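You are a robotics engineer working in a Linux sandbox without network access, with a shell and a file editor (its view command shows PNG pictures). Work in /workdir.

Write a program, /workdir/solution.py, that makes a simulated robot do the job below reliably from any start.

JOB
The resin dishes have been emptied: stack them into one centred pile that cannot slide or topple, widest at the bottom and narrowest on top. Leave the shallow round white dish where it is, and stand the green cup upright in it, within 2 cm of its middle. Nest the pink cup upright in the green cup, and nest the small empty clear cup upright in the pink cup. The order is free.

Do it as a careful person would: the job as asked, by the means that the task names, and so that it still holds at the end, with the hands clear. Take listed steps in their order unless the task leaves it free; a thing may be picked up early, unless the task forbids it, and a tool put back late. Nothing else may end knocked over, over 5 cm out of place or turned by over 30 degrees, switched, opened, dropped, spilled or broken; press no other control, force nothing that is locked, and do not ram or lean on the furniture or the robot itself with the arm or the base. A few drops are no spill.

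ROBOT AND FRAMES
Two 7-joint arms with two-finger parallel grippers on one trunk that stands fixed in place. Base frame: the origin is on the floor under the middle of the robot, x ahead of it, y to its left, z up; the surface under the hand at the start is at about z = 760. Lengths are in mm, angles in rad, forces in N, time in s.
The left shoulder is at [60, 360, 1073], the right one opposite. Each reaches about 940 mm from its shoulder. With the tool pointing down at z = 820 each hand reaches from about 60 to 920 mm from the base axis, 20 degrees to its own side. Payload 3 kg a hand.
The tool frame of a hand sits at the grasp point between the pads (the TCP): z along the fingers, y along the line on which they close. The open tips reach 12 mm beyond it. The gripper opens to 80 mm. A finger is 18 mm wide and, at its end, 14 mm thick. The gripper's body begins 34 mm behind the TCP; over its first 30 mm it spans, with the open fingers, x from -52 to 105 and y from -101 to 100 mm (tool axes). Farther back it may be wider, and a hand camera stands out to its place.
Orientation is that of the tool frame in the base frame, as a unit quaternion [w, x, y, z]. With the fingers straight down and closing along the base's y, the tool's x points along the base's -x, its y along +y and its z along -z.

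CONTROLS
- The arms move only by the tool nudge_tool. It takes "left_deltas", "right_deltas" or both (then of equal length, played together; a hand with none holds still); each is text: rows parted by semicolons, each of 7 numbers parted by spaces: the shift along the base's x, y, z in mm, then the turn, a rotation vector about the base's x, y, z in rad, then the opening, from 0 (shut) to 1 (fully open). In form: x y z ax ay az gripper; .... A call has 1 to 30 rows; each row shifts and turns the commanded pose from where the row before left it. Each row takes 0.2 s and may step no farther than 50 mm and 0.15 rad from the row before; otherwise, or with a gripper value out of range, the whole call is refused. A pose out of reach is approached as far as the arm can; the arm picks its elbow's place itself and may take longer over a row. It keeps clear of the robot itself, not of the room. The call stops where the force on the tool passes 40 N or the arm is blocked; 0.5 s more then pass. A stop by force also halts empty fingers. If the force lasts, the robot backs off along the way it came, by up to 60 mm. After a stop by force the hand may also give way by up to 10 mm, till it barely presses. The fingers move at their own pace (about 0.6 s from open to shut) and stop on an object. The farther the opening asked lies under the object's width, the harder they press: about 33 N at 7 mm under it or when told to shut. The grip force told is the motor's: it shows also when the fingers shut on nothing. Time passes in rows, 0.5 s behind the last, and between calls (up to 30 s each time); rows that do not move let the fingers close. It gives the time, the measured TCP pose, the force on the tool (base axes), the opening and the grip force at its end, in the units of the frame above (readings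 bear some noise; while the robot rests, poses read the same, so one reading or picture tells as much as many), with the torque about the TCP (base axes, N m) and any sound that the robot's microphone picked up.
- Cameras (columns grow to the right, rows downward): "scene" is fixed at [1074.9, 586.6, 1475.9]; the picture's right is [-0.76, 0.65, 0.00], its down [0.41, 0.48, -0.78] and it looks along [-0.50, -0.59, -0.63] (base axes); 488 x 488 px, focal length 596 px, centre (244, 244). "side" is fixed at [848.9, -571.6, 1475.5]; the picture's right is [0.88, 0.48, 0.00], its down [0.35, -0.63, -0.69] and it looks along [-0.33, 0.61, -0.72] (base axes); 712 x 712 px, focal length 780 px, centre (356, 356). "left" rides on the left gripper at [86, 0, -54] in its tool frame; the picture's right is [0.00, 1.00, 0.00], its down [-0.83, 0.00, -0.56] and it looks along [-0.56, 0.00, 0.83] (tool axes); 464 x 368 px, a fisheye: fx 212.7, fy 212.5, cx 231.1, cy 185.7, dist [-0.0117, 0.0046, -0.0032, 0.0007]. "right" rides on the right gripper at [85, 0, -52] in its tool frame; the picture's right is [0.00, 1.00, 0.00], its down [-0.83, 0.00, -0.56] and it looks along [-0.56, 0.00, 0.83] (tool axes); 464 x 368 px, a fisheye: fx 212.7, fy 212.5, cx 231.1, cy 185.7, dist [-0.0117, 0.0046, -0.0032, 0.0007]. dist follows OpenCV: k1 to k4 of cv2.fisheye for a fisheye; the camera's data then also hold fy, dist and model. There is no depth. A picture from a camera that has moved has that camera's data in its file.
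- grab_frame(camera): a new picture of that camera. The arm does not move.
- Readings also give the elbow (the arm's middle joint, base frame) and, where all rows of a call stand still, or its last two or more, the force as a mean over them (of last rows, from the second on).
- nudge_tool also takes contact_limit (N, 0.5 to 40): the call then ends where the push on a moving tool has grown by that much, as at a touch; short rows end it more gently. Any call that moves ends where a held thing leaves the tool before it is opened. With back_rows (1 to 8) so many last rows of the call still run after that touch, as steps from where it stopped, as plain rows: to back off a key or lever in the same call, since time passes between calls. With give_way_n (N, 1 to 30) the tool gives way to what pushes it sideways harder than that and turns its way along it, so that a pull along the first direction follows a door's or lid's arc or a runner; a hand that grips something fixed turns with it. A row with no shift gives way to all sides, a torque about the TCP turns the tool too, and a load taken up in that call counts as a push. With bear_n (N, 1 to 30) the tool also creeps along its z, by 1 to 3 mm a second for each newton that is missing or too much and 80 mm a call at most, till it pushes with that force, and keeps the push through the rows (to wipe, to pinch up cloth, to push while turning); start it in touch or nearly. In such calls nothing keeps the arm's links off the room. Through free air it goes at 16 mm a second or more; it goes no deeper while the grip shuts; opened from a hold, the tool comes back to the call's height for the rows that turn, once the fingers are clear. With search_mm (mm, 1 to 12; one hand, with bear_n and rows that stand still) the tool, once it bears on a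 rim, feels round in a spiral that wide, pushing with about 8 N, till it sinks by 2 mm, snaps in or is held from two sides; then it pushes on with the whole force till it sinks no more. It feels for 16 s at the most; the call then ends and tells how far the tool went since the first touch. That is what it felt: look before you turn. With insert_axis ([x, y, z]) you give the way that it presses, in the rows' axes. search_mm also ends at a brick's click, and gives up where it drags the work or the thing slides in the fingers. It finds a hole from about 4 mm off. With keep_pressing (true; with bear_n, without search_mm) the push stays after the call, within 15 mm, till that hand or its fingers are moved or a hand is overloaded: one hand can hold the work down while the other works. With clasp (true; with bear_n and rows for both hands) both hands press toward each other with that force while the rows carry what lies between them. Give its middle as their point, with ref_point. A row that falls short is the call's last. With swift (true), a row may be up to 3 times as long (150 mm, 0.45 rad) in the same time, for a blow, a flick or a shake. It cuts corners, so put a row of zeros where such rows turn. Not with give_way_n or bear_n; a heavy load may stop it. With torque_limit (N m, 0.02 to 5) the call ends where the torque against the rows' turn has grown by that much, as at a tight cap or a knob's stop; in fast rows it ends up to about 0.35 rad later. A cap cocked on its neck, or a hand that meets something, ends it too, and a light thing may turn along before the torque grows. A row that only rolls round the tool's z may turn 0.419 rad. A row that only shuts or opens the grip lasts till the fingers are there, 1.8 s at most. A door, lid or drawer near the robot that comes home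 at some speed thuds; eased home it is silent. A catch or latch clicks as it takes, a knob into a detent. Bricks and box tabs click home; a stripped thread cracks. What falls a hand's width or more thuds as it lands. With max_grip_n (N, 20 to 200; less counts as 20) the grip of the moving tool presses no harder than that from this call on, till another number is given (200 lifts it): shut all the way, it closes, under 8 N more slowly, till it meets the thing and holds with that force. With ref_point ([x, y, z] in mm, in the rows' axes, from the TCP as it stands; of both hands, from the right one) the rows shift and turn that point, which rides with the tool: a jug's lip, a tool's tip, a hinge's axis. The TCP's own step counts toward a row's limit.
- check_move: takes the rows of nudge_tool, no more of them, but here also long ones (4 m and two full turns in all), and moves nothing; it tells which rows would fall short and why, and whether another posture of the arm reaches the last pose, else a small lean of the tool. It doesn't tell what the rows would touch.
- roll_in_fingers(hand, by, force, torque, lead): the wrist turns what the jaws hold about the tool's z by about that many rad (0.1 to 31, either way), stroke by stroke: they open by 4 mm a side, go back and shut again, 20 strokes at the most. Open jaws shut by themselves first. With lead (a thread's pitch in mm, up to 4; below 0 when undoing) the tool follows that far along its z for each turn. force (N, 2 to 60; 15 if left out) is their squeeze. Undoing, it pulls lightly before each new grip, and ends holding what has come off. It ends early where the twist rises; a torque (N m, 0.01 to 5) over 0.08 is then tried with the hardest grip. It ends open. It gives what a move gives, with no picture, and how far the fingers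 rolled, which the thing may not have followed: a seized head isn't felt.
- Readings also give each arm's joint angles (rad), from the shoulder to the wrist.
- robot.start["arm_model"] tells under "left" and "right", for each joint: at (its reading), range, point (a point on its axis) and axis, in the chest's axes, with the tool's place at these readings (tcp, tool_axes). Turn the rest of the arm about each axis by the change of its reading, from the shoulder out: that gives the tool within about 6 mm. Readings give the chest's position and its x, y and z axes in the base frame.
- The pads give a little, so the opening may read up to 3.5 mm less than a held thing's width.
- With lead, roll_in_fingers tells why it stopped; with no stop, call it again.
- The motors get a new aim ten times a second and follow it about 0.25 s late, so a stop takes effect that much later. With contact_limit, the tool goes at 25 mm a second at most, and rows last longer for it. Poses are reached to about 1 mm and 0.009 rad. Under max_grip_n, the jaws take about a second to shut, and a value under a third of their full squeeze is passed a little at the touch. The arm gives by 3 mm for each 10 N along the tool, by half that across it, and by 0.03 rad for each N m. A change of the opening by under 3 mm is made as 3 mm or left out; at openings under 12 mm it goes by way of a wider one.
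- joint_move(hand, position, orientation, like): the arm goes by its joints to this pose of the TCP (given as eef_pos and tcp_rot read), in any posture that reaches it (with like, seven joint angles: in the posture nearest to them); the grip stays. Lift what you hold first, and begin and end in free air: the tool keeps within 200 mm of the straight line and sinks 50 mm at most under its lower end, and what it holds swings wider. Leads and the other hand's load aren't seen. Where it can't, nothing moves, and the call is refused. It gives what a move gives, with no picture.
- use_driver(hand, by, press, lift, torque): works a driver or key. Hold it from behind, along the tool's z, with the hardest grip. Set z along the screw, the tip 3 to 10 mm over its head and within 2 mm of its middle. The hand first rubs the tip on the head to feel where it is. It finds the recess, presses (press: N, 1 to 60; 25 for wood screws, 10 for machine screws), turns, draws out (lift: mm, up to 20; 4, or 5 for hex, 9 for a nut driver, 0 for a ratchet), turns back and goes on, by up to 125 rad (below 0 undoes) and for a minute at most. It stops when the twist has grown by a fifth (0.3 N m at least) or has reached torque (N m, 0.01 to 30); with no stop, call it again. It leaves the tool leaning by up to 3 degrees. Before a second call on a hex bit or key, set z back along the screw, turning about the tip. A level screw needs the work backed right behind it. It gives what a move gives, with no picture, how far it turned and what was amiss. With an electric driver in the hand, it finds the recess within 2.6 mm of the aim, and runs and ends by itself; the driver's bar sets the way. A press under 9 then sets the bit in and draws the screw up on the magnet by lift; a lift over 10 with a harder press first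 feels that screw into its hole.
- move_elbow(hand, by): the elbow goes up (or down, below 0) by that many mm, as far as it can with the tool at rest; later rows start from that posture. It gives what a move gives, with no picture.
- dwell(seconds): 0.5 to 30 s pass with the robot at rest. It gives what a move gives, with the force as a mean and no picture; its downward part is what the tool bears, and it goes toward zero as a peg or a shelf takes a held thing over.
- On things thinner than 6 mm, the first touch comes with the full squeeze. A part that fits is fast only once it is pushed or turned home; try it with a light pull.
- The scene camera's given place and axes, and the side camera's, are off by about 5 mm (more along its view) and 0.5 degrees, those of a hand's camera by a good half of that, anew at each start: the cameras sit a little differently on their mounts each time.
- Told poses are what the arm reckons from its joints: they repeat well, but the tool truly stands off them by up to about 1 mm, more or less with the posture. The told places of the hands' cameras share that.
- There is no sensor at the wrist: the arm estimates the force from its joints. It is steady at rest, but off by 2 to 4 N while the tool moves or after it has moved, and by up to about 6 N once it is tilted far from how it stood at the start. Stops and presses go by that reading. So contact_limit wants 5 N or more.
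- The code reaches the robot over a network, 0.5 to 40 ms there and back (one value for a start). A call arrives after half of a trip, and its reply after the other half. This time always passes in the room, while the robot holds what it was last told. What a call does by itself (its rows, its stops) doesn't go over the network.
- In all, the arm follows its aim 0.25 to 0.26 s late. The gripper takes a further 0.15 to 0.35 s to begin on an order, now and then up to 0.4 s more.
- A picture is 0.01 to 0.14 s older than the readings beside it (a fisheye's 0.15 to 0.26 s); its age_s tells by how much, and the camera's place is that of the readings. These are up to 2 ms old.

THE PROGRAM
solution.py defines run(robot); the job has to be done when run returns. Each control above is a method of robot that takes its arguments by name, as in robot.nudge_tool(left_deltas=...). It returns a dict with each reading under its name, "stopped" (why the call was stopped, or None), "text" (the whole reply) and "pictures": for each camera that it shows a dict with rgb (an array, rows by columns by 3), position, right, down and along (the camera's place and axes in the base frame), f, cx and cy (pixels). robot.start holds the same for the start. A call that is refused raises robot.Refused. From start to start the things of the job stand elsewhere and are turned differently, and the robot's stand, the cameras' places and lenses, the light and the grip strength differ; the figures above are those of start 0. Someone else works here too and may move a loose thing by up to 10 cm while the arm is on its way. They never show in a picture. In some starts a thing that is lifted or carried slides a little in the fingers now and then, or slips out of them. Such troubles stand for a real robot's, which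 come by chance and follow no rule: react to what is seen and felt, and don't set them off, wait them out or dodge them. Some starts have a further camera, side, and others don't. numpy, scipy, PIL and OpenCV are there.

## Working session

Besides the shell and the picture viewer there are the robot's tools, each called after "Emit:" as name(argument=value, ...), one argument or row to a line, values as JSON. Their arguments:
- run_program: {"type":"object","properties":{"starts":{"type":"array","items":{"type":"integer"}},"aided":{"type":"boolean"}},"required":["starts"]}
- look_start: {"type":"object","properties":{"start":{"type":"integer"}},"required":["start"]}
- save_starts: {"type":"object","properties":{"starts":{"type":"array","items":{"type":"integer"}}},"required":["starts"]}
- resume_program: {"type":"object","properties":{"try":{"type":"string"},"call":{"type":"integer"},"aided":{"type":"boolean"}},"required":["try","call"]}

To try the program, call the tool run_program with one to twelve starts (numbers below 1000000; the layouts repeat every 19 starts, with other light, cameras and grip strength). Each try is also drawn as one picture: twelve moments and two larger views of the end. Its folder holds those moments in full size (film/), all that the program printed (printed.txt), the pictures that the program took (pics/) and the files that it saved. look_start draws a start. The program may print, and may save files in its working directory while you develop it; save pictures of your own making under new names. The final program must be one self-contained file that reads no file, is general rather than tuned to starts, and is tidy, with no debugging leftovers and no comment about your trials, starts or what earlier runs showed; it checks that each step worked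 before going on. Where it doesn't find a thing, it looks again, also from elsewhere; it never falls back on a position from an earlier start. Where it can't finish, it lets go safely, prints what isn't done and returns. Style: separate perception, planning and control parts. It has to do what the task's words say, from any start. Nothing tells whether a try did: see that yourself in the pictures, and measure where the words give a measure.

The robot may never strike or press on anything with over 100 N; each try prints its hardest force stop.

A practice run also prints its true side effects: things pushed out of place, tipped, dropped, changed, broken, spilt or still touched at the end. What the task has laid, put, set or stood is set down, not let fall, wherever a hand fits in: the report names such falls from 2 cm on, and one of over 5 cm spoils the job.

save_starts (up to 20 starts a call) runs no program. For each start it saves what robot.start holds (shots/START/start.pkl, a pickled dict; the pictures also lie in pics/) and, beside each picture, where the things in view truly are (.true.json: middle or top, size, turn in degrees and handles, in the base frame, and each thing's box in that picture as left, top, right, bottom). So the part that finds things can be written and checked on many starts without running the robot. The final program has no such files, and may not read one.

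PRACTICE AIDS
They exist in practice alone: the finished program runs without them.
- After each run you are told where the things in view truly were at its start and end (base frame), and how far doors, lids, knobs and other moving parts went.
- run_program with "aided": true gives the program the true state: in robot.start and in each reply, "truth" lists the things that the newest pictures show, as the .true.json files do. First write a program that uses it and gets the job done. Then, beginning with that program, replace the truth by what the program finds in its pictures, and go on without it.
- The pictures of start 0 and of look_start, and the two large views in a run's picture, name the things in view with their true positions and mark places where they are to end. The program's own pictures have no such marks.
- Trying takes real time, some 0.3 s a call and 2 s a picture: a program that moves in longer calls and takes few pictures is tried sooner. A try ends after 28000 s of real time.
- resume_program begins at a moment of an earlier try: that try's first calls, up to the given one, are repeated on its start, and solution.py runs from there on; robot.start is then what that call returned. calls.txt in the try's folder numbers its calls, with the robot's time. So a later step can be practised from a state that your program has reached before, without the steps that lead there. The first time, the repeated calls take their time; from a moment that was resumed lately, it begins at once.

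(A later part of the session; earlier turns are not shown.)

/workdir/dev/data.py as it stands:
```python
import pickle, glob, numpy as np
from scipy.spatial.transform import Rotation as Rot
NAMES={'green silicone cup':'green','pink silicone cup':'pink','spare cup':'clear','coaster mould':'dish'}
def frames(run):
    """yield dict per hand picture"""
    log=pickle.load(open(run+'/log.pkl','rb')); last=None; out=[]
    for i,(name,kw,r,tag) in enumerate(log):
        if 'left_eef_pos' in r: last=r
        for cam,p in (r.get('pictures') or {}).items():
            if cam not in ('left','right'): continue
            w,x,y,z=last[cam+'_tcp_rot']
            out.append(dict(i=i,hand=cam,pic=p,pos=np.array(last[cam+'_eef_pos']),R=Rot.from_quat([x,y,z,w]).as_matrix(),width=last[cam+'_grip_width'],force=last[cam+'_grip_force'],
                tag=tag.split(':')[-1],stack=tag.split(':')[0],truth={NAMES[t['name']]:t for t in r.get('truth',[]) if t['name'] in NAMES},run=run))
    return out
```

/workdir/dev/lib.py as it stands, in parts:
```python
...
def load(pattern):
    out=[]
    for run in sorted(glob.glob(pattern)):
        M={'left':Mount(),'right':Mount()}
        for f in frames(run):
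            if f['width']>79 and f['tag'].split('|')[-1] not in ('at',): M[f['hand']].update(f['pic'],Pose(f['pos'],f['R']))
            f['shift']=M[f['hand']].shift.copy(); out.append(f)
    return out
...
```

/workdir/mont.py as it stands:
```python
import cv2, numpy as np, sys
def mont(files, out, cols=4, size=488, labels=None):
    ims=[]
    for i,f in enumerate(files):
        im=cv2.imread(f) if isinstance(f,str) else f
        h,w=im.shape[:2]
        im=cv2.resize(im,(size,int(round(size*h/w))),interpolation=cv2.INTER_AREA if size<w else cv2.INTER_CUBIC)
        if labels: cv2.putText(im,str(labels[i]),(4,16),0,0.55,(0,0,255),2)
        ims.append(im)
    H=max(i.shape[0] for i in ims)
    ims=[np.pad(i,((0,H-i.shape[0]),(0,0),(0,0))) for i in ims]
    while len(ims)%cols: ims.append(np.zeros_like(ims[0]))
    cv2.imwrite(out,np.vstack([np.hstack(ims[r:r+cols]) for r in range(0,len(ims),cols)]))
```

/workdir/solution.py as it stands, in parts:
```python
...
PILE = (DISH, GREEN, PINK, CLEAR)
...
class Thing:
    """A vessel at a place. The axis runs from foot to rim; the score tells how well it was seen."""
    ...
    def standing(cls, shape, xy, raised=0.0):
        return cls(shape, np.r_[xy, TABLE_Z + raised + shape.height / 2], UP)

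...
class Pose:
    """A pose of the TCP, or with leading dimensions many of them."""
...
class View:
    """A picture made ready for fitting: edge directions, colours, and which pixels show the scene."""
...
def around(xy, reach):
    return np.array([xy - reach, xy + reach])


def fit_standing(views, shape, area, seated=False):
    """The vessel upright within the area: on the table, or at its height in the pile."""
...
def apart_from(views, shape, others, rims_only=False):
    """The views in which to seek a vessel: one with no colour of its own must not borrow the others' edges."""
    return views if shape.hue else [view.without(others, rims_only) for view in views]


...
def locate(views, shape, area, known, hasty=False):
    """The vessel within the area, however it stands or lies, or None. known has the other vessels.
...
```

View /workdir/runs/024_start207/film.png

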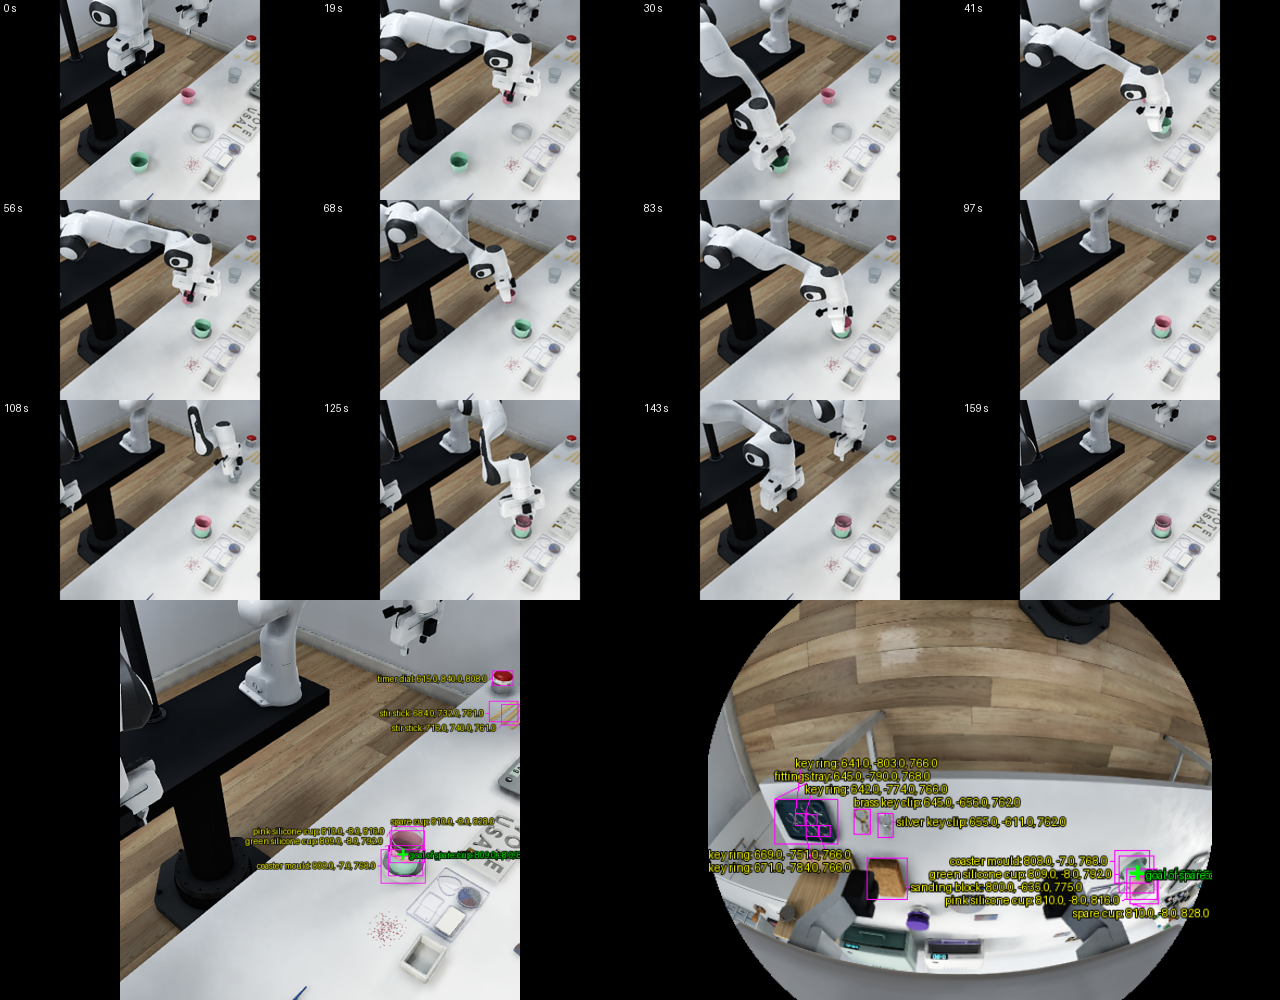

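Emit:
run_program(
  starts=[210,211,212,213,214,215,216,217,218],
)

```text
start 210: the program ran to its end; ended at 145 s after 110 calls; force stops 0; side effects: none; picture: runs/025_start210/film.png
truly, at the start (base frame, mm): green silicone cup middle [694.0, -395.0, 788.0], turned 63.0 degrees; coaster mould middle [560.0, -175.0, 768.0], turned 91.0 degrees; pink silicone cup middle [528.0, 31.0, 788.0], turned -144.0 degrees; spare cup middle [556.0, 335.0, 793.0], turned 135.0 degrees; resin l letter middle [819.0, 26.0, 766.0], turned -90.0 degrees; kitchen scale tare button middle [759.0, 315.0, 779.0], slid to -0.0 (shut 0.0, open 2.0)
truly, at the end (base frame, mm): green silicone cup middle [561.0, -175.0, 792.0], turned 83.0 degrees; coaster mould middle [560.0, -175.0, 768.0], turned 91.0 degrees; pink silicone cup middle [561.0, -175.0, 817.0], turned -164.0 degrees; spare cup middle [560.0, -175.0, 829.0], turned 83.0 degrees; silver key clip middle [555.0, -711.0, 762.0], turned -90.0 degrees; brass key clip middle [545.0, -756.0, 762.0], turned -90.0 degrees; art brush middle [745.0, -590.0, 765.0], turned -88.0 degrees; kitchen scale tare button middle [759.0, 315.0, 779.0], slid to -0.0 (shut 0.0, open 2.0); sanding block middle [700.0, -735.0, 775.0], turned 0.0 degrees; oval flag charm middle [682.0, -841.0, 912.0], turned -90.0 degrees; rough glitter coaster middle [818.0, -555.0, 764.0], turned -90.0 degrees; key ring middle [514.0, -845.0, 766.0], turned 10.0 degrees
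truly, parts that move: kitchen scale tare button slides from 0 (shut) to 2 (open) mm: -0 at the start, -0 to -0 on the way, -0 at the end; letter mould left edge turns from 0 (shut) to 80 (open) degrees: 0 at the start, 0 to 0 on the way, 0 at the end; letter mould right edge turns from 0 (shut) to 80 (open) degrees: 0 at the start, 0 to 0 on the way, 0 at the end; charm mould left edge turns from 0 (shut) to 80 (open) degrees: 0 at the start, 0 to 0 on the way, 0 at the end; charm mould right edge turns from 0 (shut) to 80 (open) degrees: -0 at the start, -0 to -0 on the way, -0 at the end; timer dial turns from 0 (shut) to 355 (open) degrees: 0 at the start, 0 to 0 on the way, 0 at the end
Setback: the cup slipped out of the fingers.
Done: the green, pink and clear cups are nested in the white dish.

start 211: the program ran to its end; ended at 132 s after 105 calls; force stops 0; side effects: none; picture: runs/025_start211/film.png
truly, at the start (base frame, mm): green silicone cup middle [566.0, -157.0, 788.0], turned -43.0 degrees; coaster mould middle [606.0, -322.0, 768.0], turned -146.0 degrees; pink silicone cup middle [692.0, -23.0, 788.0], turned -23.0 degrees; spare cup middle [685.0, 224.0, 793.0], turned -101.0 degrees; kitchen scale tare button middle [809.0, 315.0, 779.0], slid to -0.0 (shut 0.0, open 2.0); letter mould left edge middle [893.0, 166.0, 765.0], turned to 0.0 degrees (shut 0.0, open 80.0); resin l letter middle [869.0, 26.0, 766.0], turned -90.0 degrees; letter mould middle [895.0, 100.0, 765.0], turned -90.0 degrees; letter mould right edge middle [894.0, 32.0, 765.0], turned to 0.0 degrees (shut 0.0, open 80.0); kitchen scale middle [895.0, 370.0, 769.0], turned -90.0 degrees; art brush middle [795.0, -590.0, 765.0], turned -88.0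 degrees; silver key clip middle [605.0, -711.0, 762.0], turned -90.0 degrees
truly, at the end (base frame, mm): green silicone cup middle [607.0, -323.0, 792.0], turned -63.0 degrees; coaster mould middle [606.0, -322.0, 768.0], turned -146.0 degrees; pink silicone cup middle [607.0, -323.0, 816.0], turned -42.0 degrees; spare cup middle [607.0, -323.0, 828.0], turned -130.0 degrees; stir stick middle [634.0, 632.0, 761.0], turned -94.0 degrees; timer dial middle [565.0, 740.0, 808.0], turned to 0.0 degrees (shut 0.0, open 355.0); stir stick middle [666.0, 640.0, 761.0], turned -89.0 degrees; silver key clip middle [605.0, -711.0, 762.0], turned -90.0 degrees; kitchen timer middle [565.0, 740.0, 777.0], turned -90.0 degrees; stir stick middle [698.0, 632.0, 761.0], turned -92.0 degrees; brass key clip middle [595.0, -756.0, 762.0], turned -90.0 degrees; stir stick middle [730.0, 640.0, 761.0], turned -87.0 degrees; art brush middle [795.0, -590.0, 765.0], turned -88.0 degrees; kitchen scale tare button middle [809.0, 315.0, 779.0], slid to -0.0 (shut 0.0, open 2.0); sanding block middle [750.0, -735.0, 775.0], turned 0.0 degrees
truly, parts that move: kitchen scale tare button slides from 0 (shut) to 2 (open) mm: -0 at the start, -0 to -0 on the way, -0 at the end; letter mould left edge turns from 0 (shut) to 80 (open) degrees: 0 at the start, 0 to 0 on the way, 0 at the end; letter mould right edge turns from 0 (shut) to 80 (open) degrees: 0 at the start, 0 to 0 on the way, 0 at the end; charm mould right edge turns from 0 (shut) to 80 (open) degrees: -0 at the start, -0 to -0 on the way, -0 at the end; charm mould left edge turns from 0 (shut) to 80 (open) degrees: 0 at the start, 0 to 0 on the way, 0 at the end; timer dial turns from 0 (shut) to 355 (open) degrees: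 0 at the start, 0 to 0 on the way, 0 at the end; brass key clip gate turns from 0 (shut) to 30 (open) degrees: -0 at the start, -0 to -0 on the way, -0 at the end
Setback: the cup slipped out of the fingers.
Done: the green, pink and clear cups are nested in the white dish.

start 212: the program ran to its end; ended at 140 s after 114 calls; force stops 0; side effects: none; picture: runs/025_start212/film.png
truly, at the start (base frame, mm): green silicone cup middle [645.0, -314.0, 788.0], turned 178.0 degrees; coaster mould middle [679.0, -74.0, 768.0], turned 4.0 degrees; pink silicone cup middle [563.0, 20.0, 788.0], turned 179.0 degrees; spare cup middle [716.0, 244.0, 793.0], turned -146.0 degrees; charm mould right edge middle [895.0, -193.0, 762.0], turned to -0.0 degrees (shut 0.0, open 80.0); block mould middle [930.0, -285.0, 773.0], turned -86.0 degrees; art brush middle [795.0, -590.0, 765.0], turned -88.0 degrees
truly, at the end (base frame, mm): green silicone cup middle [683.0, -74.0, 792.0], turned -160.0 degrees; coaster mould middle [679.0, -74.0, 768.0], turned 4.0 degrees; pink silicone cup middle [683.0, -74.0, 816.0], turned 174.0 degrees; spare cup middle [684.0, -74.0, 828.0], turned -164.0 degrees; stir stick middle [634.0, 632.0, 761.0], turned -94.0 degrees; timer dial middle [565.0, 740.0, 808.0], turned to 0.0 degrees (shut 0.0, open 355.0); stir stick middle [666.0, 640.0, 761.0], turned -89.0 degrees; kitchen timer middle [565.0, 740.0, 777.0], turned -90.0 degrees; silver key clip middle [605.0, -711.0, 762.0], turned -90.0 degrees; stir stick middle [698.0, 632.0, 761.0], turned -92.0 degrees; brass key clip middle [595.0, -756.0, 762.0], turned -90.0 degrees; stir stick middle [730.0, 640.0, 761.0], turned -87.0 degrees; art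 brush middle [795.0, -590.0, 765.0], turned -88.0 degrees; kitchen scale tare button middle [809.0, 315.0, 779.0], slid to -0.0 (shut 0.0, open 2.0); sanding block middle [750.0, -735.0, 775.0], turned 0.0 degrees
truly, parts that move: charm mould right edge turns from 0 (shut) to 80 (open) degrees: -0 at the start, -0 to -0 on the way, -0 at the end; kitchen scale tare button slides from 0 (shut) to 2 (open) mm: -0 at the start, -0 to -0 on the way, -0 at the end; letter mould left edge turns from 0 (shut) to 80 (open) degrees: 0 at the start, 0 to 0 on the way, 0 at the end; letter mould right edge turns from 0 (shut) to 80 (open) degrees: 0 at the start, 0 to 0 on the way, 0 at the end; charm mould left edge turns from 0 (shut) to 80 (open) degrees: 0 at the start, 0 to 0 on the way, 0 at the end; timer dial turns from 0 (shut) to 355 (open) degrees: 0 at the start, 0 to 0 on the way, 0 at the end
Setback: the cup slipped out of the fingers.
Done: the green, pink and clear cups are nested in the white dish.

start 213: the program ran to its end; ended at 122 s after 90 calls; force stops 0; side effects: none; picture: runs/025_start213/film.png
truly, at the start (base frame, mm): green silicone cup middle [570.0, -95.0, 788.0], turned -86.0 degrees; coaster mould middle [631.0, -240.0, 768.0], turned 74.0 degrees; pink silicone cup middle [593.0, 281.0, 788.0], turned -174.0 degrees; spare cup middle [545.0, 111.0, 793.0], turned -115.0 degrees
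truly, at the end (base frame, mm): green silicone cup middle [632.0, -240.0, 792.0], turned -106.0 degrees; coaster mould middle [631.0, -240.0, 768.0], turned 74.0 degrees; pink silicone cup middle [632.0, -240.0, 816.0], turned 155.0 degrees; spare cup middle [632.0, -240.0, 829.0], turned -145.0 degrees; silver key clip middle [605.0, -661.0, 762.0], turned -90.0 degrees; brass key clip middle [595.0, -706.0, 762.0], turned -90.0 degrees; stir stick middle [634.0, 682.0, 761.0], turned -94.0 degrees; timer dial middle [565.0, 790.0, 808.0], turned to 0.0 degrees (shut 0.0, open 355.0); kitchen timer middle [565.0, 790.0, 777.0], turned -90.0 degrees; art brush middle [795.0, -540.0, 765.0], turned -88.0 degrees; key ring middle [564.0, -795.0, 766.0], turned 10.0 degrees; oval flag charm middle [732.0, -791.0, 912.0], turned -90.0 degrees; sanding block middle [750.0, -685.0, 775.0], turned 0.0 degrees; key ring middle [619.0, -801.0, 766.0], turned -90.0 degrees; key ring middle [564.0, -824.0, 766.0], turned 35.0 degrees; key ring middle [592.0, -824.0, 766.0], turned -65.0 degrees
truly, parts that move: letter mould left edge turns from 0 (shut) to 80 (open) degrees: 0 at the start, 0 to 0 on the way, 0 at the end; letter mould right edge turns from 0 (shut) to 80 (open) degrees: 0 at the start, 0 to 0 on the way, 0 at the end; charm mould left edge turns from 0 (shut) to 80 (open) degrees: 0 at the start, 0 to 0 on the way, 0 at the end; kitchen scale tare button slides from 0 (shut) to 2 (open) mm: -0 at the start, -0 to -0 on the way, -0 at the end; charm mould right edge turns from 0 (shut) to 80 (open) degrees: -0 at the start, -0 to -0 on the way, -0 at the end; timer dial turns from 0 (shut) to 355 (open) degrees: 0 at the start, 0 to 0 on the way, 0 at the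 end
Done: the green, pink and clear cups are nested in the white dish.

start 214: the program ran to its end; ended at 115 s after 85 calls; force stops 0; side effects: none; picture: runs/025_start214/film.png
truly, at the start (base frame, mm): green silicone cup middle [695.0, -316.0, 788.0], turned -112.0 degrees; coaster mould middle [541.0, 5.0, 768.0], turned 26.0 degrees; pink silicone cup middle [505.0, 160.0, 788.0], turned 4.0 degrees; spare cup middle [646.0, 235.0, 793.0], turned -124.0 degrees; kitchen scale tare button middle [759.0, 315.0, 779.0], slid to -0.0 (shut 0.0, open 2.0); charm mould right edge middle [845.0, -193.0, 762.0], turned to -0.0 degrees (shut 0.0, open 80.0); block mould middle [880.0, -285.0, 773.0], turned -86.0 degrees; letter mould left edge middle [843.0, 166.0, 765.0], turned to 0.0 degrees (shut 0.0, open 80.0); charm mould middle [845.0, -130.0, 764.0], turned -90.0 degrees; resin l letter middle [819.0, 26.0, 766.0], turned -90.0 degrees; white resin blank middle [873.0, -168.0, 765.0], turned -90.0 degrees
truly, at the end (base frame, mm): green silicone cup middle [541.0, 4.0, 792.0], turned -71.0 degrees; coaster mould middle [541.0, 5.0, 768.0], turned 26.0 degrees; pink silicone cup middle [542.0, 4.0, 816.0], turned -39.0 degrees; spare cup middle [541.0, 4.0, 828.0], turned -151.0 degrees; stir stick middle [584.0, 632.0, 761.0], turned -94.0 degrees; stir stick middle [616.0, 640.0, 761.0], turned -89.0 degrees; timer dial middle [515.0, 740.0, 808.0], turned to 0.0 degrees (shut 0.0, open 355.0); stir stick middle [648.0, 632.0, 761.0], turned -92.0 degrees; silver key clip middle [555.0, -711.0, 762.0], turned -90.0 degrees; kitchen timer middle [515.0, 740.0, 777.0], turned -90.0 degrees; stir stick middle [680.0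, 640.0, 761.0], turned -87.0 degrees; brass key clip middle [545.0, -756.0, 762.0], turned -90.0 degrees; art brush middle [745.0, -590.0, 765.0], turned -88.0 degrees; kitchen scale tare button middle [759.0, 315.0, 779.0], slid to -0.0 (shut 0.0, open 2.0); sanding block middle [700.0, -735.0, 775.0], turned 0.0 degrees; oval flag charm middle [682.0, -841.0, 912.0], turned -90.0 degrees
truly, parts that move: kitchen scale tare button slides from 0 (shut) to 2 (open) mm: -0 at the start, -0 to -0 on the way, -0 at the end; charm mould right edge turns from 0 (shut) to 80 (open) degrees: -0 at the start, -0 to -0 on the way, -0 at the end; letter mould left edge turns from 0 (shut) to 80 (open) degrees: 0 at the start, 0 to 0 on the way, 0 at the end; letter mould right edge turns from 0 (shut) to 80 (open) degrees: 0 at the start, 0 to 0 on the way, 0 at the end; charm mould left edge turns from 0 (shut) to 80 (open) degrees: 0 at the start, 0 to 0 on the way, 0 at the end; timer dial turns from 0 (shut) to 355 (open) degrees: 0 at the start, 0 to 0 on the way, 0 at the end
Done: the green, pink and clear cups are nested in the white dish.

start 215: the program ran to its end; ended at 111 s after 87 calls; force stops 0; side effects: none; picture: runs/025_start215/film.png
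truly, at the start (base frame, mm): green silicone cup middle [593.0, -255.0, 788.0], turned -105.0 degrees; coaster mould middle [615.0, -101.0, 768.0], turned -76.0 degrees; pink silicone cup middle [803.0, -15.0, 788.0], turned 17.0 degrees; spare cup middle [601.0, 262.0, 793.0], turned 73.0 degrees; resin l letter middle [919.0, 127.0, 766.0], turned -90.0 degrees; letter mould right edge middle [944.0, 132.0, 765.0], turned to 0.0 degrees (shut 0.0, open 80.0); letter mould middle [945.0, 200.0, 765.0], turned -90.0 degrees; letter mould left edge middle [943.0, 266.0, 765.0], turned to 0.0 degrees (shut 0.0, open 80.0); kitchen scale tare button middle [859.0, 415.0, 779.0], slid to -0.0 (shut 0.0, open 2.0); charm mould left edge middle [945.0, 32.0, 762.0], turned to 0.0 degrees (shut 0.0, open 80.0); round flag charm middle [972.0, 12.0, 765.0], turned -90.0 degrees; charm mould middle [945.0, -30.0, 764.0], turned -90.0 degrees
truly, at the end (base frame, mm): green silicone cup middle [615.0, -102.0, 792.0], turned -95.0 degrees; coaster mould middle [615.0, -101.0, 768.0], turned -76.0 degrees; pink silicone cup middle [615.0, -102.0, 817.0], turned 19.0 degrees; spare cup middle [615.0, -102.0, 830.0], turned 43.0 degrees; silver key clip middle [655.0, -611.0, 762.0], turned -90.0 degrees; brass key clip middle [645.0, -656.0, 762.0], turned -90.0 degrees; stir stick middle [684.0, 732.0, 761.0], turned -94.0 degrees; key ring middle [642.0, -774.0, 766.0], turned -65.0 degrees; sanding block middle [800.0, -635.0, 775.0], turned 0.0 degrees; fittings tray middle [645.0, -790.0, 768.0], turned -90.0 degrees; stir stick middle [716.0, 740.0, 761.0], turned -89.0 degrees; key ring middle [641.0, -803.0, 766.0], turned -40.0 degrees; art brush middle [845.0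, -490.0, 765.0], turned -88.0 degrees
truly, parts that move: letter mould right edge turns from 0 (shut) to 80 (open) degrees: 0 at the start, 0 to 0 on the way, 0 at the end; letter mould left edge turns from 0 (shut) to 80 (open) degrees: 0 at the start, 0 to 0 on the way, 0 at the end; kitchen scale tare button slides from 0 (shut) to 2 (open) mm: -0 at the start, -0 to -0 on the way, -0 at the end; charm mould left edge turns from 0 (shut) to 80 (open) degrees: 0 at the start, 0 to 0 on the way, 0 at the end; charm mould right edge turns from 0 (shut) to 80 (open) degrees: -0 at the start, -0 to -0 on the way, -0 at the end; timer dial turns from 0 (shut) to 355 (open) degrees: 0 at the start, 0 to 0 on the way, 0 at the end
Done: the green, pink and clear cups are nested in the white dish.

start 216: the program ran to its end; ended at 110 s after 86 calls; force stops 0; side effects: none; picture: runs/025_start216/film.png
truly, at the start (base frame, mm): green silicone cup middle [574.0, -517.0, 788.0], turned -81.0 degrees; coaster mould middle [583.0, -237.0, 768.0], turned -125.0 degrees; pink silicone cup middle [610.0, 30.0, 788.0], turned -166.0 degrees; spare cup middle [593.0, 150.0, 793.0], turned -82.0 degrees; resin l letter middle [819.0, 26.0, 766.0], turned -90.0 degrees; letter mould right edge middle [844.0, 32.0, 765.0], turned to 0.0 degrees (shut 0.0, open 80.0); letter mould middle [845.0, 100.0, 765.0], turned -90.0 degrees; charm mould left edge middle [845.0, -68.0, 762.0], turned to 0.0 degrees (shut 0.0, open 80.0); letter mould left edge middle [843.0, 166.0, 765.0], turned to 0.0 degrees (shut 0.0, open 80.0); charm mould middle [845.0, -130.0, 764.0], turned -90.0 degrees; round flag charm middle [872.0, -88.0, 765.0], turned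 -90.0 degrees; kitchen scale tare button middle [759.0, 315.0, 779.0], slid to -0.0 (shut 0.0, open 2.0); charm mould right edge middle [845.0, -193.0, 762.0], turned to -0.0 degrees (shut 0.0, open 80.0); white resin blank middle [873.0, -168.0, 765.0], turned -90.0 degrees
truly, at the end (base frame, mm): green silicone cup middle [585.0, -237.0, 792.0], turned -50.0 degrees; coaster mould middle [583.0, -237.0, 768.0], turned -125.0 degrees; pink silicone cup middle [585.0, -237.0, 816.0], turned 125.0 degrees; spare cup middle [585.0, -237.0, 828.0], turned -112.0 degrees; stir stick middle [584.0, 632.0, 761.0], turned -94.0 degrees; stir stick middle [616.0, 640.0, 761.0], turned -89.0 degrees; timer dial middle [515.0, 740.0, 808.0], turned to 0.0 degrees (shut 0.0, open 355.0); stir stick middle [648.0, 632.0, 761.0], turned -92.0 degrees; silver key clip middle [555.0, -711.0, 762.0], turned -90.0 degrees; kitchen timer middle [515.0, 740.0, 777.0], turned -90.0 degrees; stir stick middle [680.0, 640.0, 761.0], turned -87.0 degrees; brass key clip middle [545.0, -756.0, 762.0], turned -90.0 degrees; art brush middle [745.0, -590.0, 765.0], turned -88.0 degrees; kitchen scale tare button middle [759.0, 315.0, 779.0], slid to -0.0 (shut 0.0, open 2.0); sanding block middle [700.0, -735.0, 775.0], turned 0.0 degrees; oval flag charm middle [682.0, -841.0, 912.0], turned -90.0 degrees
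truly, parts that move: letter mould right edge turns from 0 (shut) to 80 (open) degrees: 0 at the start, 0 to 0 on the way, 0 at the end; charm mould left edge turns from 0 (shut) to 80 (open) degrees: 0 at the start, 0 to 0 on the way, 0 at the end; letter mould left edge turns from 0 (shut) to 80 (open) degrees: 0 at the start, 0 to 0 on the way, 0 at the end; kitchen scale tare button slides from 0 (shut) to 2 (open) mm: -0 at the start, -0 to -0 on the way, -0 at the end; charm mould right edge turns from 0 (shut) to 80 (open) degrees: -0 at the start, -0 to -0 on the way, -0 at the end; timer dial turns from 0 (shut) to 355 (open) degrees: 0 at the start, 0 to 0 on the way, 0 at the end; silver key clip gate turns from 0 (shut) to 30 (open) degrees: -0 at the start, -0 to -0 on the way, -0 at the end; brass key clip gate turns from 0 (shut) to 30 (open) degrees: -0 at the start, -0 to -0 on the way, -0 at the end
Done: the green, pink and clear cups are nested in the white dish.

start 217: the program ran to its end; ended at 118 s after 87 calls; force stops 0; side effects: none; picture: runs/025_start217/film.png
truly, at the start (base frame, mm): green silicone cup middle [594.0, -442.0, 788.0], turned 53.0 degrees; coaster mould middle [717.0, -66.0, 768.0], turned 174.0 degrees; pink silicone cup middle [591.0, 56.0, 788.0], turned 137.0 degrees; spare cup middle [653.0, 185.0, 793.0], turned -29.0 degrees; resin l letter middle [819.0, 76.0, 766.0], turned -90.0 degrees; letter mould middle [845.0, 150.0, 765.0], turned -90.0 degrees; letter mould left edge middle [843.0, 216.0, 765.0], turned to 0.0 degrees (shut 0.0, open 80.0); letter mould right edge middle [844.0, 82.0, 765.0], turned to 0.0 degrees (shut 0.0, open 80.0); kitchen scale tare button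 middle [759.0, 365.0, 779.0], slid to -0.0 (shut 0.0, open 2.0); art brush middle [745.0, -540.0, 765.0], turned -88.0 degrees; rough glitter coaster middle [818.0, -505.0, 764.0], turned -90.0 degrees; charm mould left edge middle [845.0, -18.0, 762.0], turned to 0.0 degrees (shut 0.0, open 80.0); silver key clip middle [555.0, -661.0, 762.0], turned -90.0 degrees; round flag charm middle [872.0, -38.0, 765.0], turned -90.0 degrees; sanding block middle [700.0, -685.0, 775.0], turned 0.0 degrees; charm mould middle [845.0, -80.0, 764.0], turned -90.0 degrees
truly, at the end (base frame, mm): green silicone cup middle [717.0, -66.0, 792.0], turned 84.0 degrees; coaster mould middle [717.0, -66.0, 768.0], turned 174.0 degrees; pink silicone cup middle [717.0, -66.0, 816.0], turned 117.0 degrees; spare cup middle [717.0, -66.0, 829.0], turned -49.0 degrees; silver key clip middle [555.0, -661.0, 762.0], turned -90.0 degrees; brass key clip middle [545.0, -706.0, 762.0], turned -90.0 degrees; art brush middle [745.0, -540.0, 765.0], turned -88.0 degrees; oval flag charm middle [682.0, -791.0, 912.0], turned -90.0 degrees; kitchen scale tare button middle [759.0, 365.0, 779.0], slid to -0.0 (shut 0.0, open 2.0); sanding block middle [700.0, -685.0, 775.0], turned 0.0 degrees; key ring middle [514.0, -795.0, 766.0], turned 10.0 degrees; key ring middle [541.0, -795.0, 766.0], turned -91.0 degrees; key ring middle [569.0, -801.0, 766.0], turned -90.0 degrees; rough glitter coaster middle [818.0, -505.0, 764.0], turned -90.0 degrees; key ring middle [514.0, -824.0, 766.0], turned 35.0 degrees; key ring middle [542.0, -824.0, 766.0], turned -65.0 degrees
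truly, parts that move: letter mould left edge turns from 0 (shut) to 80 (open) degrees: 0 at the start, 0 to 0 on the way, 0 at the end; letter mould right edge turns from 0 (shut) to 80 (open) degrees: 0 at the start, 0 to 0 on the way, 0 at the end; kitchen scale tare button slides from 0 (shut) to 2 (open) mm: -0 at the start, -0 to -0 on the way, -0 at the end; charm mould left edge turns from 0 (shut) to 80 (open) degrees: 0 at the start, 0 to 0 on the way, 0 at the end; charm mould right edge turns from 0 (shut) to 80 (open) degrees: -0 at the start, -0 to -0 on the way, -0 at the end; silver key clip gate turns from 0 (shut) to 30 (open) degrees: -0 at the start, -0 to -0 on the way, -0 at the end; brass key clip gate turns from 0 (shut) to 30 (open) degrees: -0 at the start, -0 to -0 on the way, -0 at the end; timer dial turns from 0 (shut) to 355 (open) degrees: 0 at the start, 0 to 0 on the way, 0 at the end
Done: the green, pink and clear cups are nested in the white dish.

start 218: the program ran to its end; ended at 155 s after 114 calls; force stops 0; side effects: none; picture: runs/025_start218/film.png
truly, at the start (base frame, mm): green silicone cup middle [604.0, -469.0, 788.0], turned -175.0 degrees; coaster mould middle [763.0, -343.0, 768.0], turned 40.0 degrees; pink silicone cup middle [673.0, 60.0, 788.0], turned -124.0 degrees; spare cup middle [760.0, 340.0, 793.0], turned 87.0 degrees; silver key clip middle [655.0, -661.0, 762.0], turned -90.0 degrees; art brush middle [845.0, -540.0, 765.0], turned -88.0 degrees; brass key clip middle [645.0, -706.0, 762.0], turned -90.0 degrees
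truly, at the end (base frame, mm): green silicone cup middle [764.0, -344.0, 792.0], turned -165.0 degrees; coaster mould middle [763.0, -343.0, 768.0], turned 40.0 degrees; pink silicone cup middle [764.0, -344.0, 817.0], turned -154.0 degrees; spare cup middle [764.0, -343.0, 829.0], turned 25.0 degrees; silver key clip middle [655.0, -661.0, 762.0], turned -90.0 degrees; brass key clip middle [645.0, -706.0, 762.0], turned -90.0 degrees; stir stick middle [684.0, 682.0, 761.0], turned -94.0 degrees; timer dial middle [615.0, 790.0, 808.0], turned to 0.0 degrees (shut 0.0, open 355.0); stir stick middle [716.0, 690.0, 761.0], turned -89.0 degrees; kitchen timer middle [615.0, 790.0, 777.0], turned -90.0 degrees; stir stick middle [748.0, 682.0, 761.0], turned -92.0 degrees; key ring middle [614.0, -795.0, 766.0], turned 10.0 degrees; key ring middle [641.0, -795.0, 766.0], turned -91.0 degrees; oval flag charm middle [782.0, -791.0, 912.0], turned -90.0 degrees; key ring middle [614.0, -824.0, 766.0], turned 35.0 degrees; stir stick middle [780.0, 690.0, 761.0], turned -87.0 degrees
truly, parts that move: kitchen scale tare button slides from 0 (shut) to 2 (open) mm: -0 at the start, -0 to -0 on the way, -0 at the end; letter mould left edge turns from 0 (shut) to 80 (open) degrees: 0 at the start, 0 to 0 on the way, 0 at the end; letter mould right edge turns from 0 (shut) to 80 (open) degrees: 0 at the start, 0 to 0 on the way, 0 at the end; charm mould right edge turns from 0 (shut) to 80 (open) degrees: -0 at the start, -0 to -0 on the way, -0 at the end; charm mould left edge turns from 0 (shut) to 80 (open) degrees: 0 at the start, 0 to 0 on the way, 0 at the end; timer dial turns from 0 (shut) to 355 (open) degrees: 0 at the start, 0 to 0 on the way, 0 at the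 end; silver key clip gate turns from 0 (shut) to 30 (open) degrees: -0 at the start, -0 to -0 on the way, -0 at the end; brass key clip gate turns from 0 (shut) to 30 (open) degrees: -0 at the start, -0 to -0 on the way, -0 at the end
Done: the green, pink and clear cups are nested in the white dish.
```

```bash
cd /workdir; tail -22 runs/024_start207/calls.txt | cut -c1-170; for s in 210 211 212; do echo == $s; cat runs/025_start$s/printed.txt; grep -n -i -E "left the tool|stopped" runs/025_start$s/calls.txt | cut -c1-200; done; ls runs/024_start207/pics | tail -24; grep -c "left the tool" runs/02[45]_*/calls.txt
```

```text
77 118.3 s nudge_tool
78 119.8 s nudge_tool
79 119.8 s grab_frame
80 120.9 s nudge_tool
81 121.8 s nudge_tool
82 124.8 s nudge_tool
83 125.9 s nudge_tool
84 127.3 s nudge_tool
85 131.0 s nudge_tool
86 131.0 s grab_frame
87 136.0 s nudge_tool
88 136.0 s grab_frame
89 140.8 s nudge_tool
90 140.8 s grab_frame
91 143.3 s nudge_tool
92 143.4 s grab_frame
93 147.4 s nudge_tool
94 149.5 s nudge_tool
95 149.5 s grab_frame
96 154.5 s nudge_tool
97 154.6 s grab_frame
98 159.2 s nudge_tool
== 210
Setback: the cup slipped out of the fingers.
Done: the green, pink and clear cups are nested in the white dish.
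== 211
Setback: the cup slipped out of the fingers.
Done: the green, pink and clear cups are nested in the white dish.
== 212
Setback: the cup slipped out of the fingers.
Done: the green, pink and clear cups are nested in the white dish.
073_right.json
073_right.png
078_left.json
078_left.png
080_left.json
080_left.png
085_left.json
085_left.png
092_left.json
092_left.png
096_left.json
096_left.png
104_left.json
104_left.png
107_left.json
107_left.png
109_left.json
109_left.png
112_right.json
112_right.png
115_right.json
115_right.png
118_right.json
118_right.png
runs/024_start200/calls.txt:0
runs/024_start201/calls.txt:0
runs/024_start202/calls.txt:0
runs/024_start203/calls.txt:0
runs/024_start204/calls.txt:0
runs/024_start205/calls.txt:0
runs/024_start206/calls.txt:0
runs/024_start207/calls.txt:0
runs/024_start208/calls.txt:0
runs/024_start209/calls.txt:0
runs/025_start210/calls.txt:0
runs/025_start211/calls.txt:0
runs/025_start212/calls.txt:0
runs/025_start213/calls.txt:0
runs/025_start214/calls.txt:0
runs/025_start215/calls.txt:0
runs/025_start216/calls.txt:0
runs/025_start217/calls.txt:0
runs/025_start218/calls.txt:0
```

View /workdir/runs/025_start212/film.png

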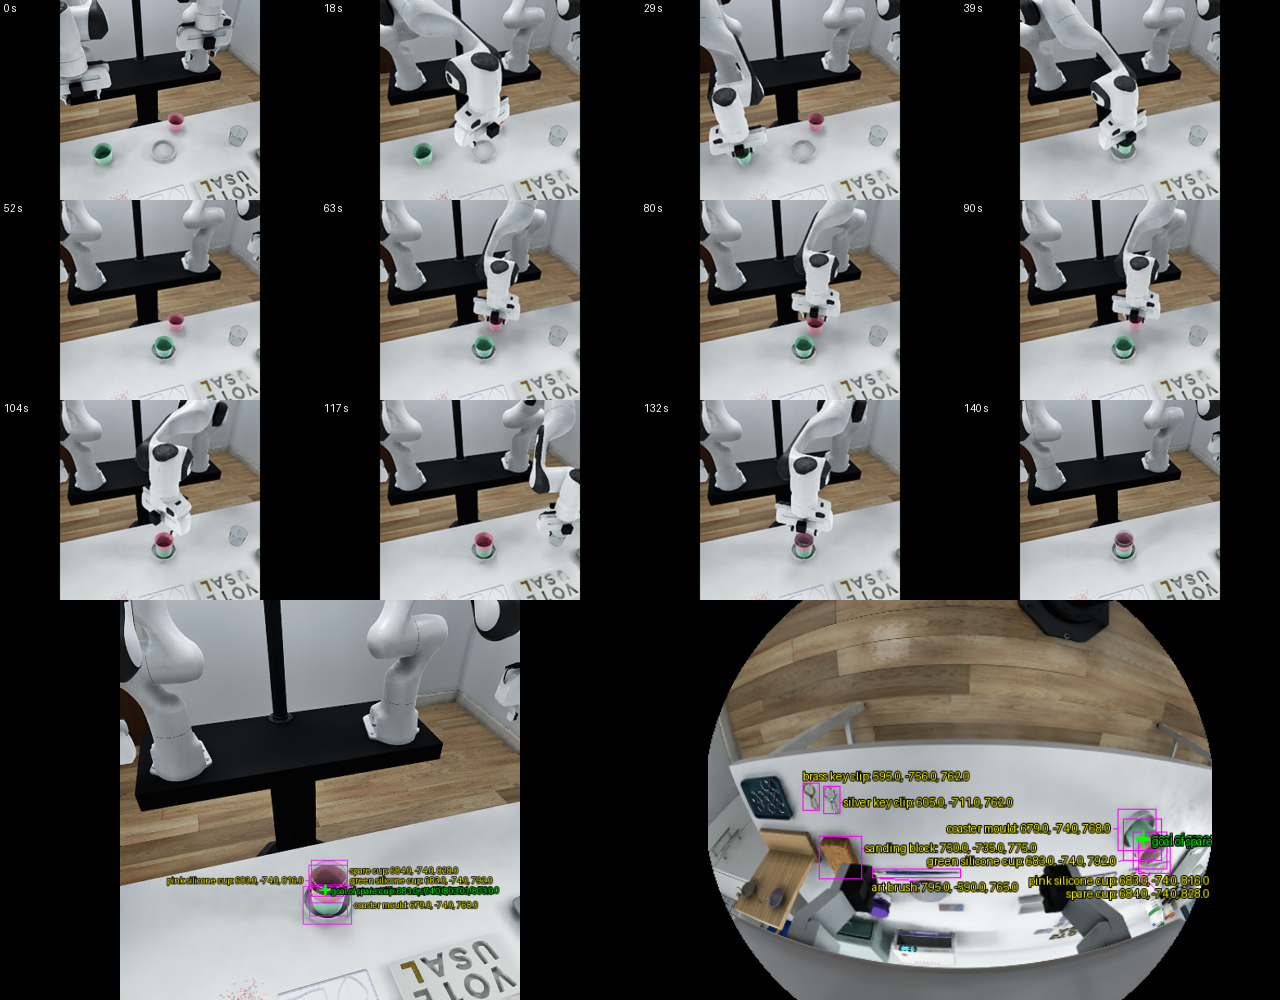

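```bash
cd /workdir; cat runs/024_start207/pics/104_left.json | head -c 900; echo; sed -n 1,60p dev/pairs.py; cat dev/v1.py
```

```text
{"position": [693.7, -0.3, 1000.5], "right": [-0.5173, 0.8558, 0.001], "down": [0.7098, 0.4284, 0.5593], "along": [0.4782, 0.29, -0.829], "f": 212.7, "cx": 231.1, "cy": 185.7, "fy": 212.5, "dist": [-0.0117, 0.0046, -0.0032, 0.0007], "model": "fisheye", "age_s": 0.182}
from lib import *
def pairs(pattern):
    out=[]
    for run in sorted(glob.glob(pattern)):
        fs=[f for f in load(run) if 'look<inspect' in f['stack']]
        for a,b in zip(fs[::2],fs[1::2]):
            tr={**a['truth'],**b['truth']}
            out.append((run.split('/')[-1],b['i'],[a,b],tr))
    return out
def upright(tr,k): return Thing(SH[k],np.array(tr[k]['centre'],float),UP)
from lib import *
ims=[]
for spec in sys.argv[1:]:
    run,calls=spec.split(':'); calls=[int(c) for c in calls.split(',')]
    for f in load('/workdir/runs/'+run):
        if f['i'] in calls:
            im=canvas(f,k=1); cv2.putText(im,'%s #%d'%(run,f['i']),(5,15),0,0.5,(0,255,255),1); ims.append(im)
n=min(4,len(ims)); ims+= [np.zeros_like(ims[0])]*(-len(ims)%n)
cv2.imwrite('/tmp/m.png',np.vstack([np.hstack(ims[i:i+n]) for i in range(0,len(ims),n)]))
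```

```bash
cd /workdir; python3 - <<'E'
from PIL import Image
d='runs/024_start207/pics/'
n=['104_left','107_left','115_right','118_right']
ims=[Image.open(d+x+'.png').convert('RGB') for x in n]
W=Image.new('RGB',(928,736))
for i,m in enumerate(ims): W.paste(m,(464*(i%2),368*(i//2)))
W.resize((1392,1104),Image.LANCZOS).save('/tmp/m.png')
E
```

```text
(no output)
```

View /tmp/m.png

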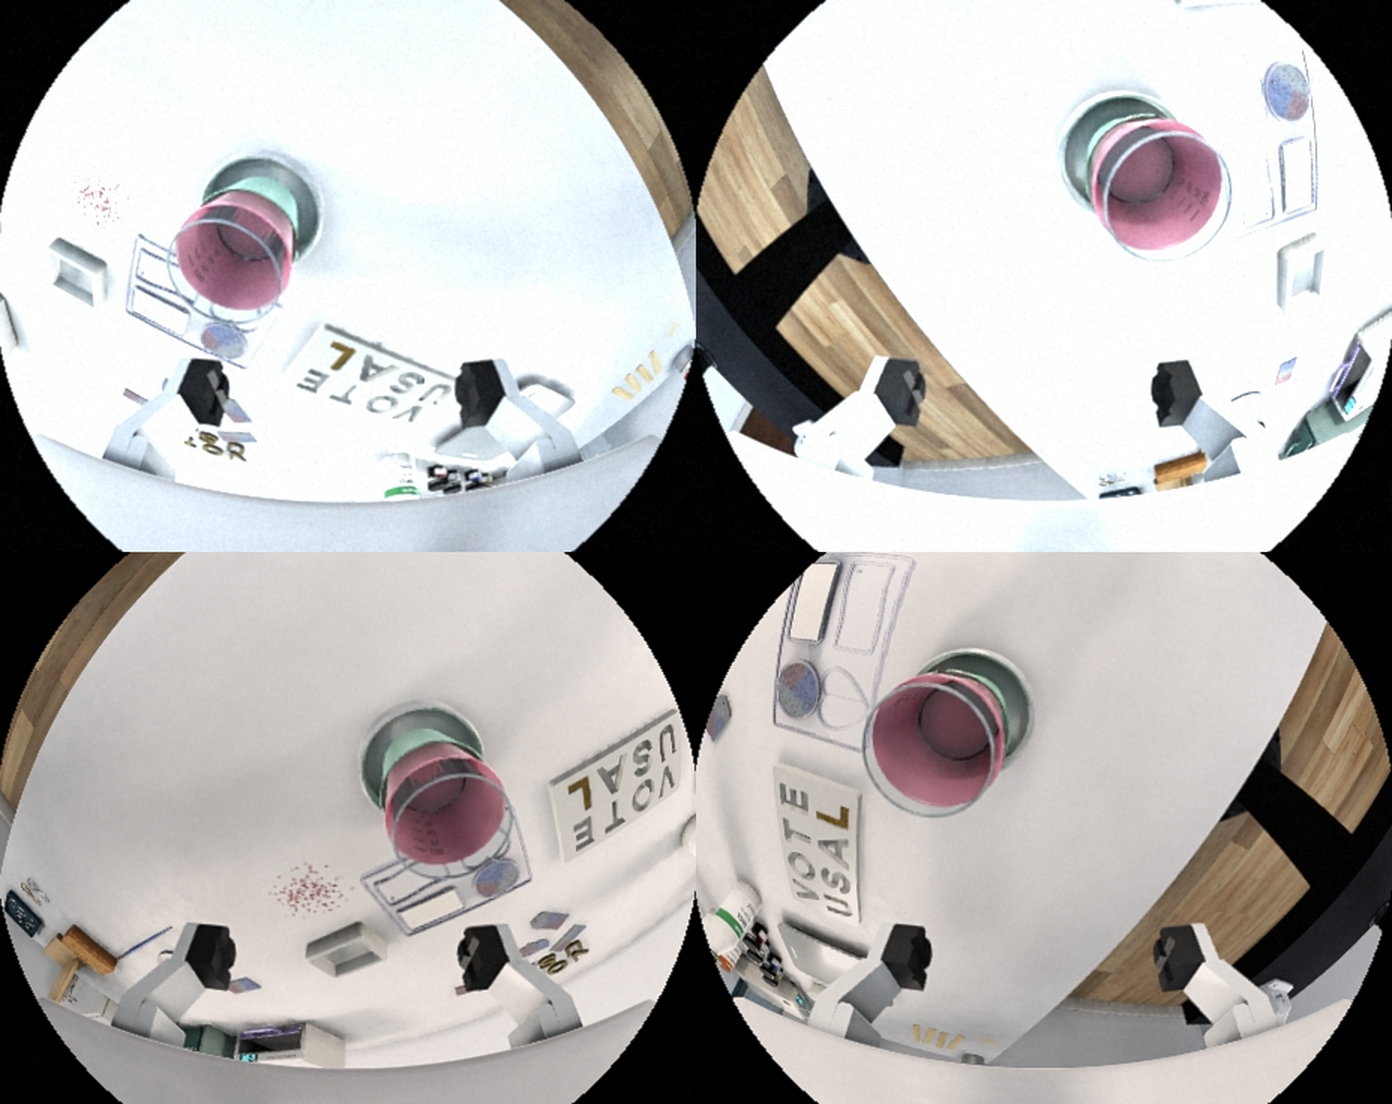

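```bash
cd /workdir/dev; cat lib.py; cat > raw.py <<'E'
import sys,json,glob,numpy as np,importlib.util
from PIL import Image
def module(path='/workdir/solution.py',name='sol'):
    sp=importlib.util.spec_from_file_location(name,path); m=importlib.util.module_from_spec(sp); sys.modules[name]=m; sp.loader.exec_module(m); return m
def pic(path,S):
    p=json.load(open(path+'.json')); p['rgb']=np.array(Image.open(path+'.png').convert('RGB'))
    A=np.array([p['right'],p['down'],p['along']]); T=np.array([[0,1,0],[-.829,0,-.559],[-.559,0,.829]])
    R=A.T@T; U,_,V=np.linalg.svd(R); R=U@V
    off=np.array([86,0,-54.]) if 'left' in path[-6:] else np.array([85,0,-52.])
    return p,S.Pose(np.array(p['position'])-R@off,R)
E
cat > ev17.py <<'E'
from raw import *
S=module(); d='/workdir/runs/024_start207/pics/'
known={s:S.Thing.standing(s,np.array([809.,-8]),s.seat) for s in S.PILE}
for names in (['104_left','107_left'],['115_right','118_right']):
    V=[]
    for n in names:
        p,pose=pic(d+n,S); V.append(S.View(p,np.zeros(3),pose,80.)); print(n,'clipped',(p['rgb'].max(2)>=254)[V[-1].free>0].mean().round(2))
    W=S.apart_from(V,S.DISH,[known[s] for s in S.PILE[1:]])
    t=S.fit_standing(W,S.DISH,S.around(known[S.GREEN].xy,12)); print('dish',t.centre.round(1),round(t.score,3))
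    paint=S.View.paint; S.View.paint=lambda s,sh: np.ones_like(s.light)
    t=S.fit_standing(W,S.DISH,S.around(known[S.GREEN].xy,12)); print('dish, no colour test',t.centre.round(1),round(t.score,3)); S.View.paint=paint
    t=S.locate(V,S.CLEAR,S.around(known[S.GREEN].xy,130),known); print('clear',t and (t.centre.round(1),round(t.score,3)))
E
python3 ev17.py
```

```text
import sys, glob, types, pickle, time
sys.path.insert(0,'/workdir/dev'); sys.path.insert(0,'/workdir')
src=''.join(open(f).read() for f in sorted(glob.glob('/workdir/src/*.py')))
open('/workdir/dev/_all.py','w').write(src)
import _all as S
from _all import *
from data import frames, NAMES
from mont import mont
SH=dict(dish=DISH,green=GREEN,pink=PINK,clear=CLEAR)
def load(pattern):
    out=[]
    for run in sorted(glob.glob(pattern)):
        M={'left':Mount(),'right':Mount()}
        for f in frames(run):
            if f['width']>79 and f['tag'].split('|')[-1] not in ('at',): M[f['hand']].update(f['pic'],Pose(f['pos'],f['R']))
            f['shift']=M[f['hand']].shift.copy(); out.append(f)
    return out
def view(f): return View(f['pic'],f['shift'],Pose(f['pos'],f['R']),f['width'])
def canvas(f,v=None,k=2):
    im=f['pic']['rgb'][...,::-1].copy()
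    if v is not None: im[v.free==0]=im[v.free==0]*0.6+np.array([0,0,70])
    return cv2.resize(im,None,fx=k,fy=k,interpolation=cv2.INTER_CUBIC)
def draw(im,v,t,sunk=0,squash=np.eye(3),k=2,col=(255,0,0)):
    F=squash@frames_along(t.axis[None])[0]
    eye=(np.linalg.inv(F)@(v.lens.eye-t.foot))[None]
    for pts,seen in outline(t.shape,eye,sunk):
        uv=v.lens.project(t.foot+pts[0]@F.T); mid=(uv[1:]+uv[:-1])/2
        for q in mid[np.broadcast_to(seen,(1,len(mid)))[0]]: cv2.circle(im,tuple(((q+0.5)*k-0.5).round().astype(int).tolist()),2,col,-1)
    return im
def summarize(rows,nk):
    for key in sorted({r[:nk] for r in rows}):
        a=np.array([r[nk:] for r in rows if r[:nk]==key],float); print(key,len(a),'mean',a.mean(0).round(2),'sd',a.std(0).round(2),'min',a.min(0).round(2),'max',a.max(0).round(2))
np.set_printoptions(suppress=True,linewidth=200)
104_left clipped 0.67
107_left clipped 0.58
dish [808.4  -2.6 768.5] 0.276
dish, no colour test [808.1 -10.7 768.5] 0.319
clear (array([809.6,  -7.2, 826.5]), np.float64(0.366))
115_right clipped 0.0
118_right clipped 0.0
dish [810.3  -7.5 768.5] 0.364
dish, no colour test [810.3  -7.5 768.5] 0.364
clear (array([804. ,  -9.7, 826.5]), np.float64(0.353))
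```

```bash
cd /workdir; ls shots | tr '\n' ' '; cat > dev/clip.py <<'E'
import glob,re,numpy as np,sys
from PIL import Image
rows={}
for d in sorted(glob.glob('/workdir/runs/0*_start*'))+sorted(glob.glob('/workdir/shots/*')):
    s=int(re.search(r'(\d+)$',d)[1])
    if s in rows: continue
    r=[]
    for side in('left','right'):
        f=sorted(glob.glob(d+'/pics/*_%s.png'%side))
        if not f: break
        a=np.array(Image.open(f[0]).convert('RGB'))[150:230,150:310].reshape(-1,3).astype(float)
        g=a.mean(1); b=a[g>=np.median(g)]
        r.append((round(float((a.min(1)>=250).mean()),2),round(float((a.max(1)>=254).mean()),2),np.median(b,0).astype(int).tolist()))
    if len(r)==2: rows[s]=r
print(len(rows))
lo=int(sys.argv[1]) if len(sys.argv)>1 else 0
for s,r in sorted(rows.items(),key=lambda x:-max(x[1][0][1]+x[1][0][0],x[1][1][1]+x[1][1][0])):
    if s>=lo and (max(r[0][1],r[1][1])>0.3 or min(sum(r[0][2]),sum(r[1][2]))<420): print(s,s%19,r)
E
python3 dev/clip.py
```

```text
0 1 10 11 12 13 14 15 16 17 18 19 2 3 4 5 6 7 8 9 64
207 17 [(0.83, 0.78, [255, 255, 255]), (0.0, 0.0, [206, 200, 196])]
108 13 [(0.0, 0.0, [225, 226, 229]), (0.74, 0.73, [255, 255, 255])]
10 10 [(0.0, 0.36, [254, 222, 207]), (0.0, 0.0, [217, 215, 215])]
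```

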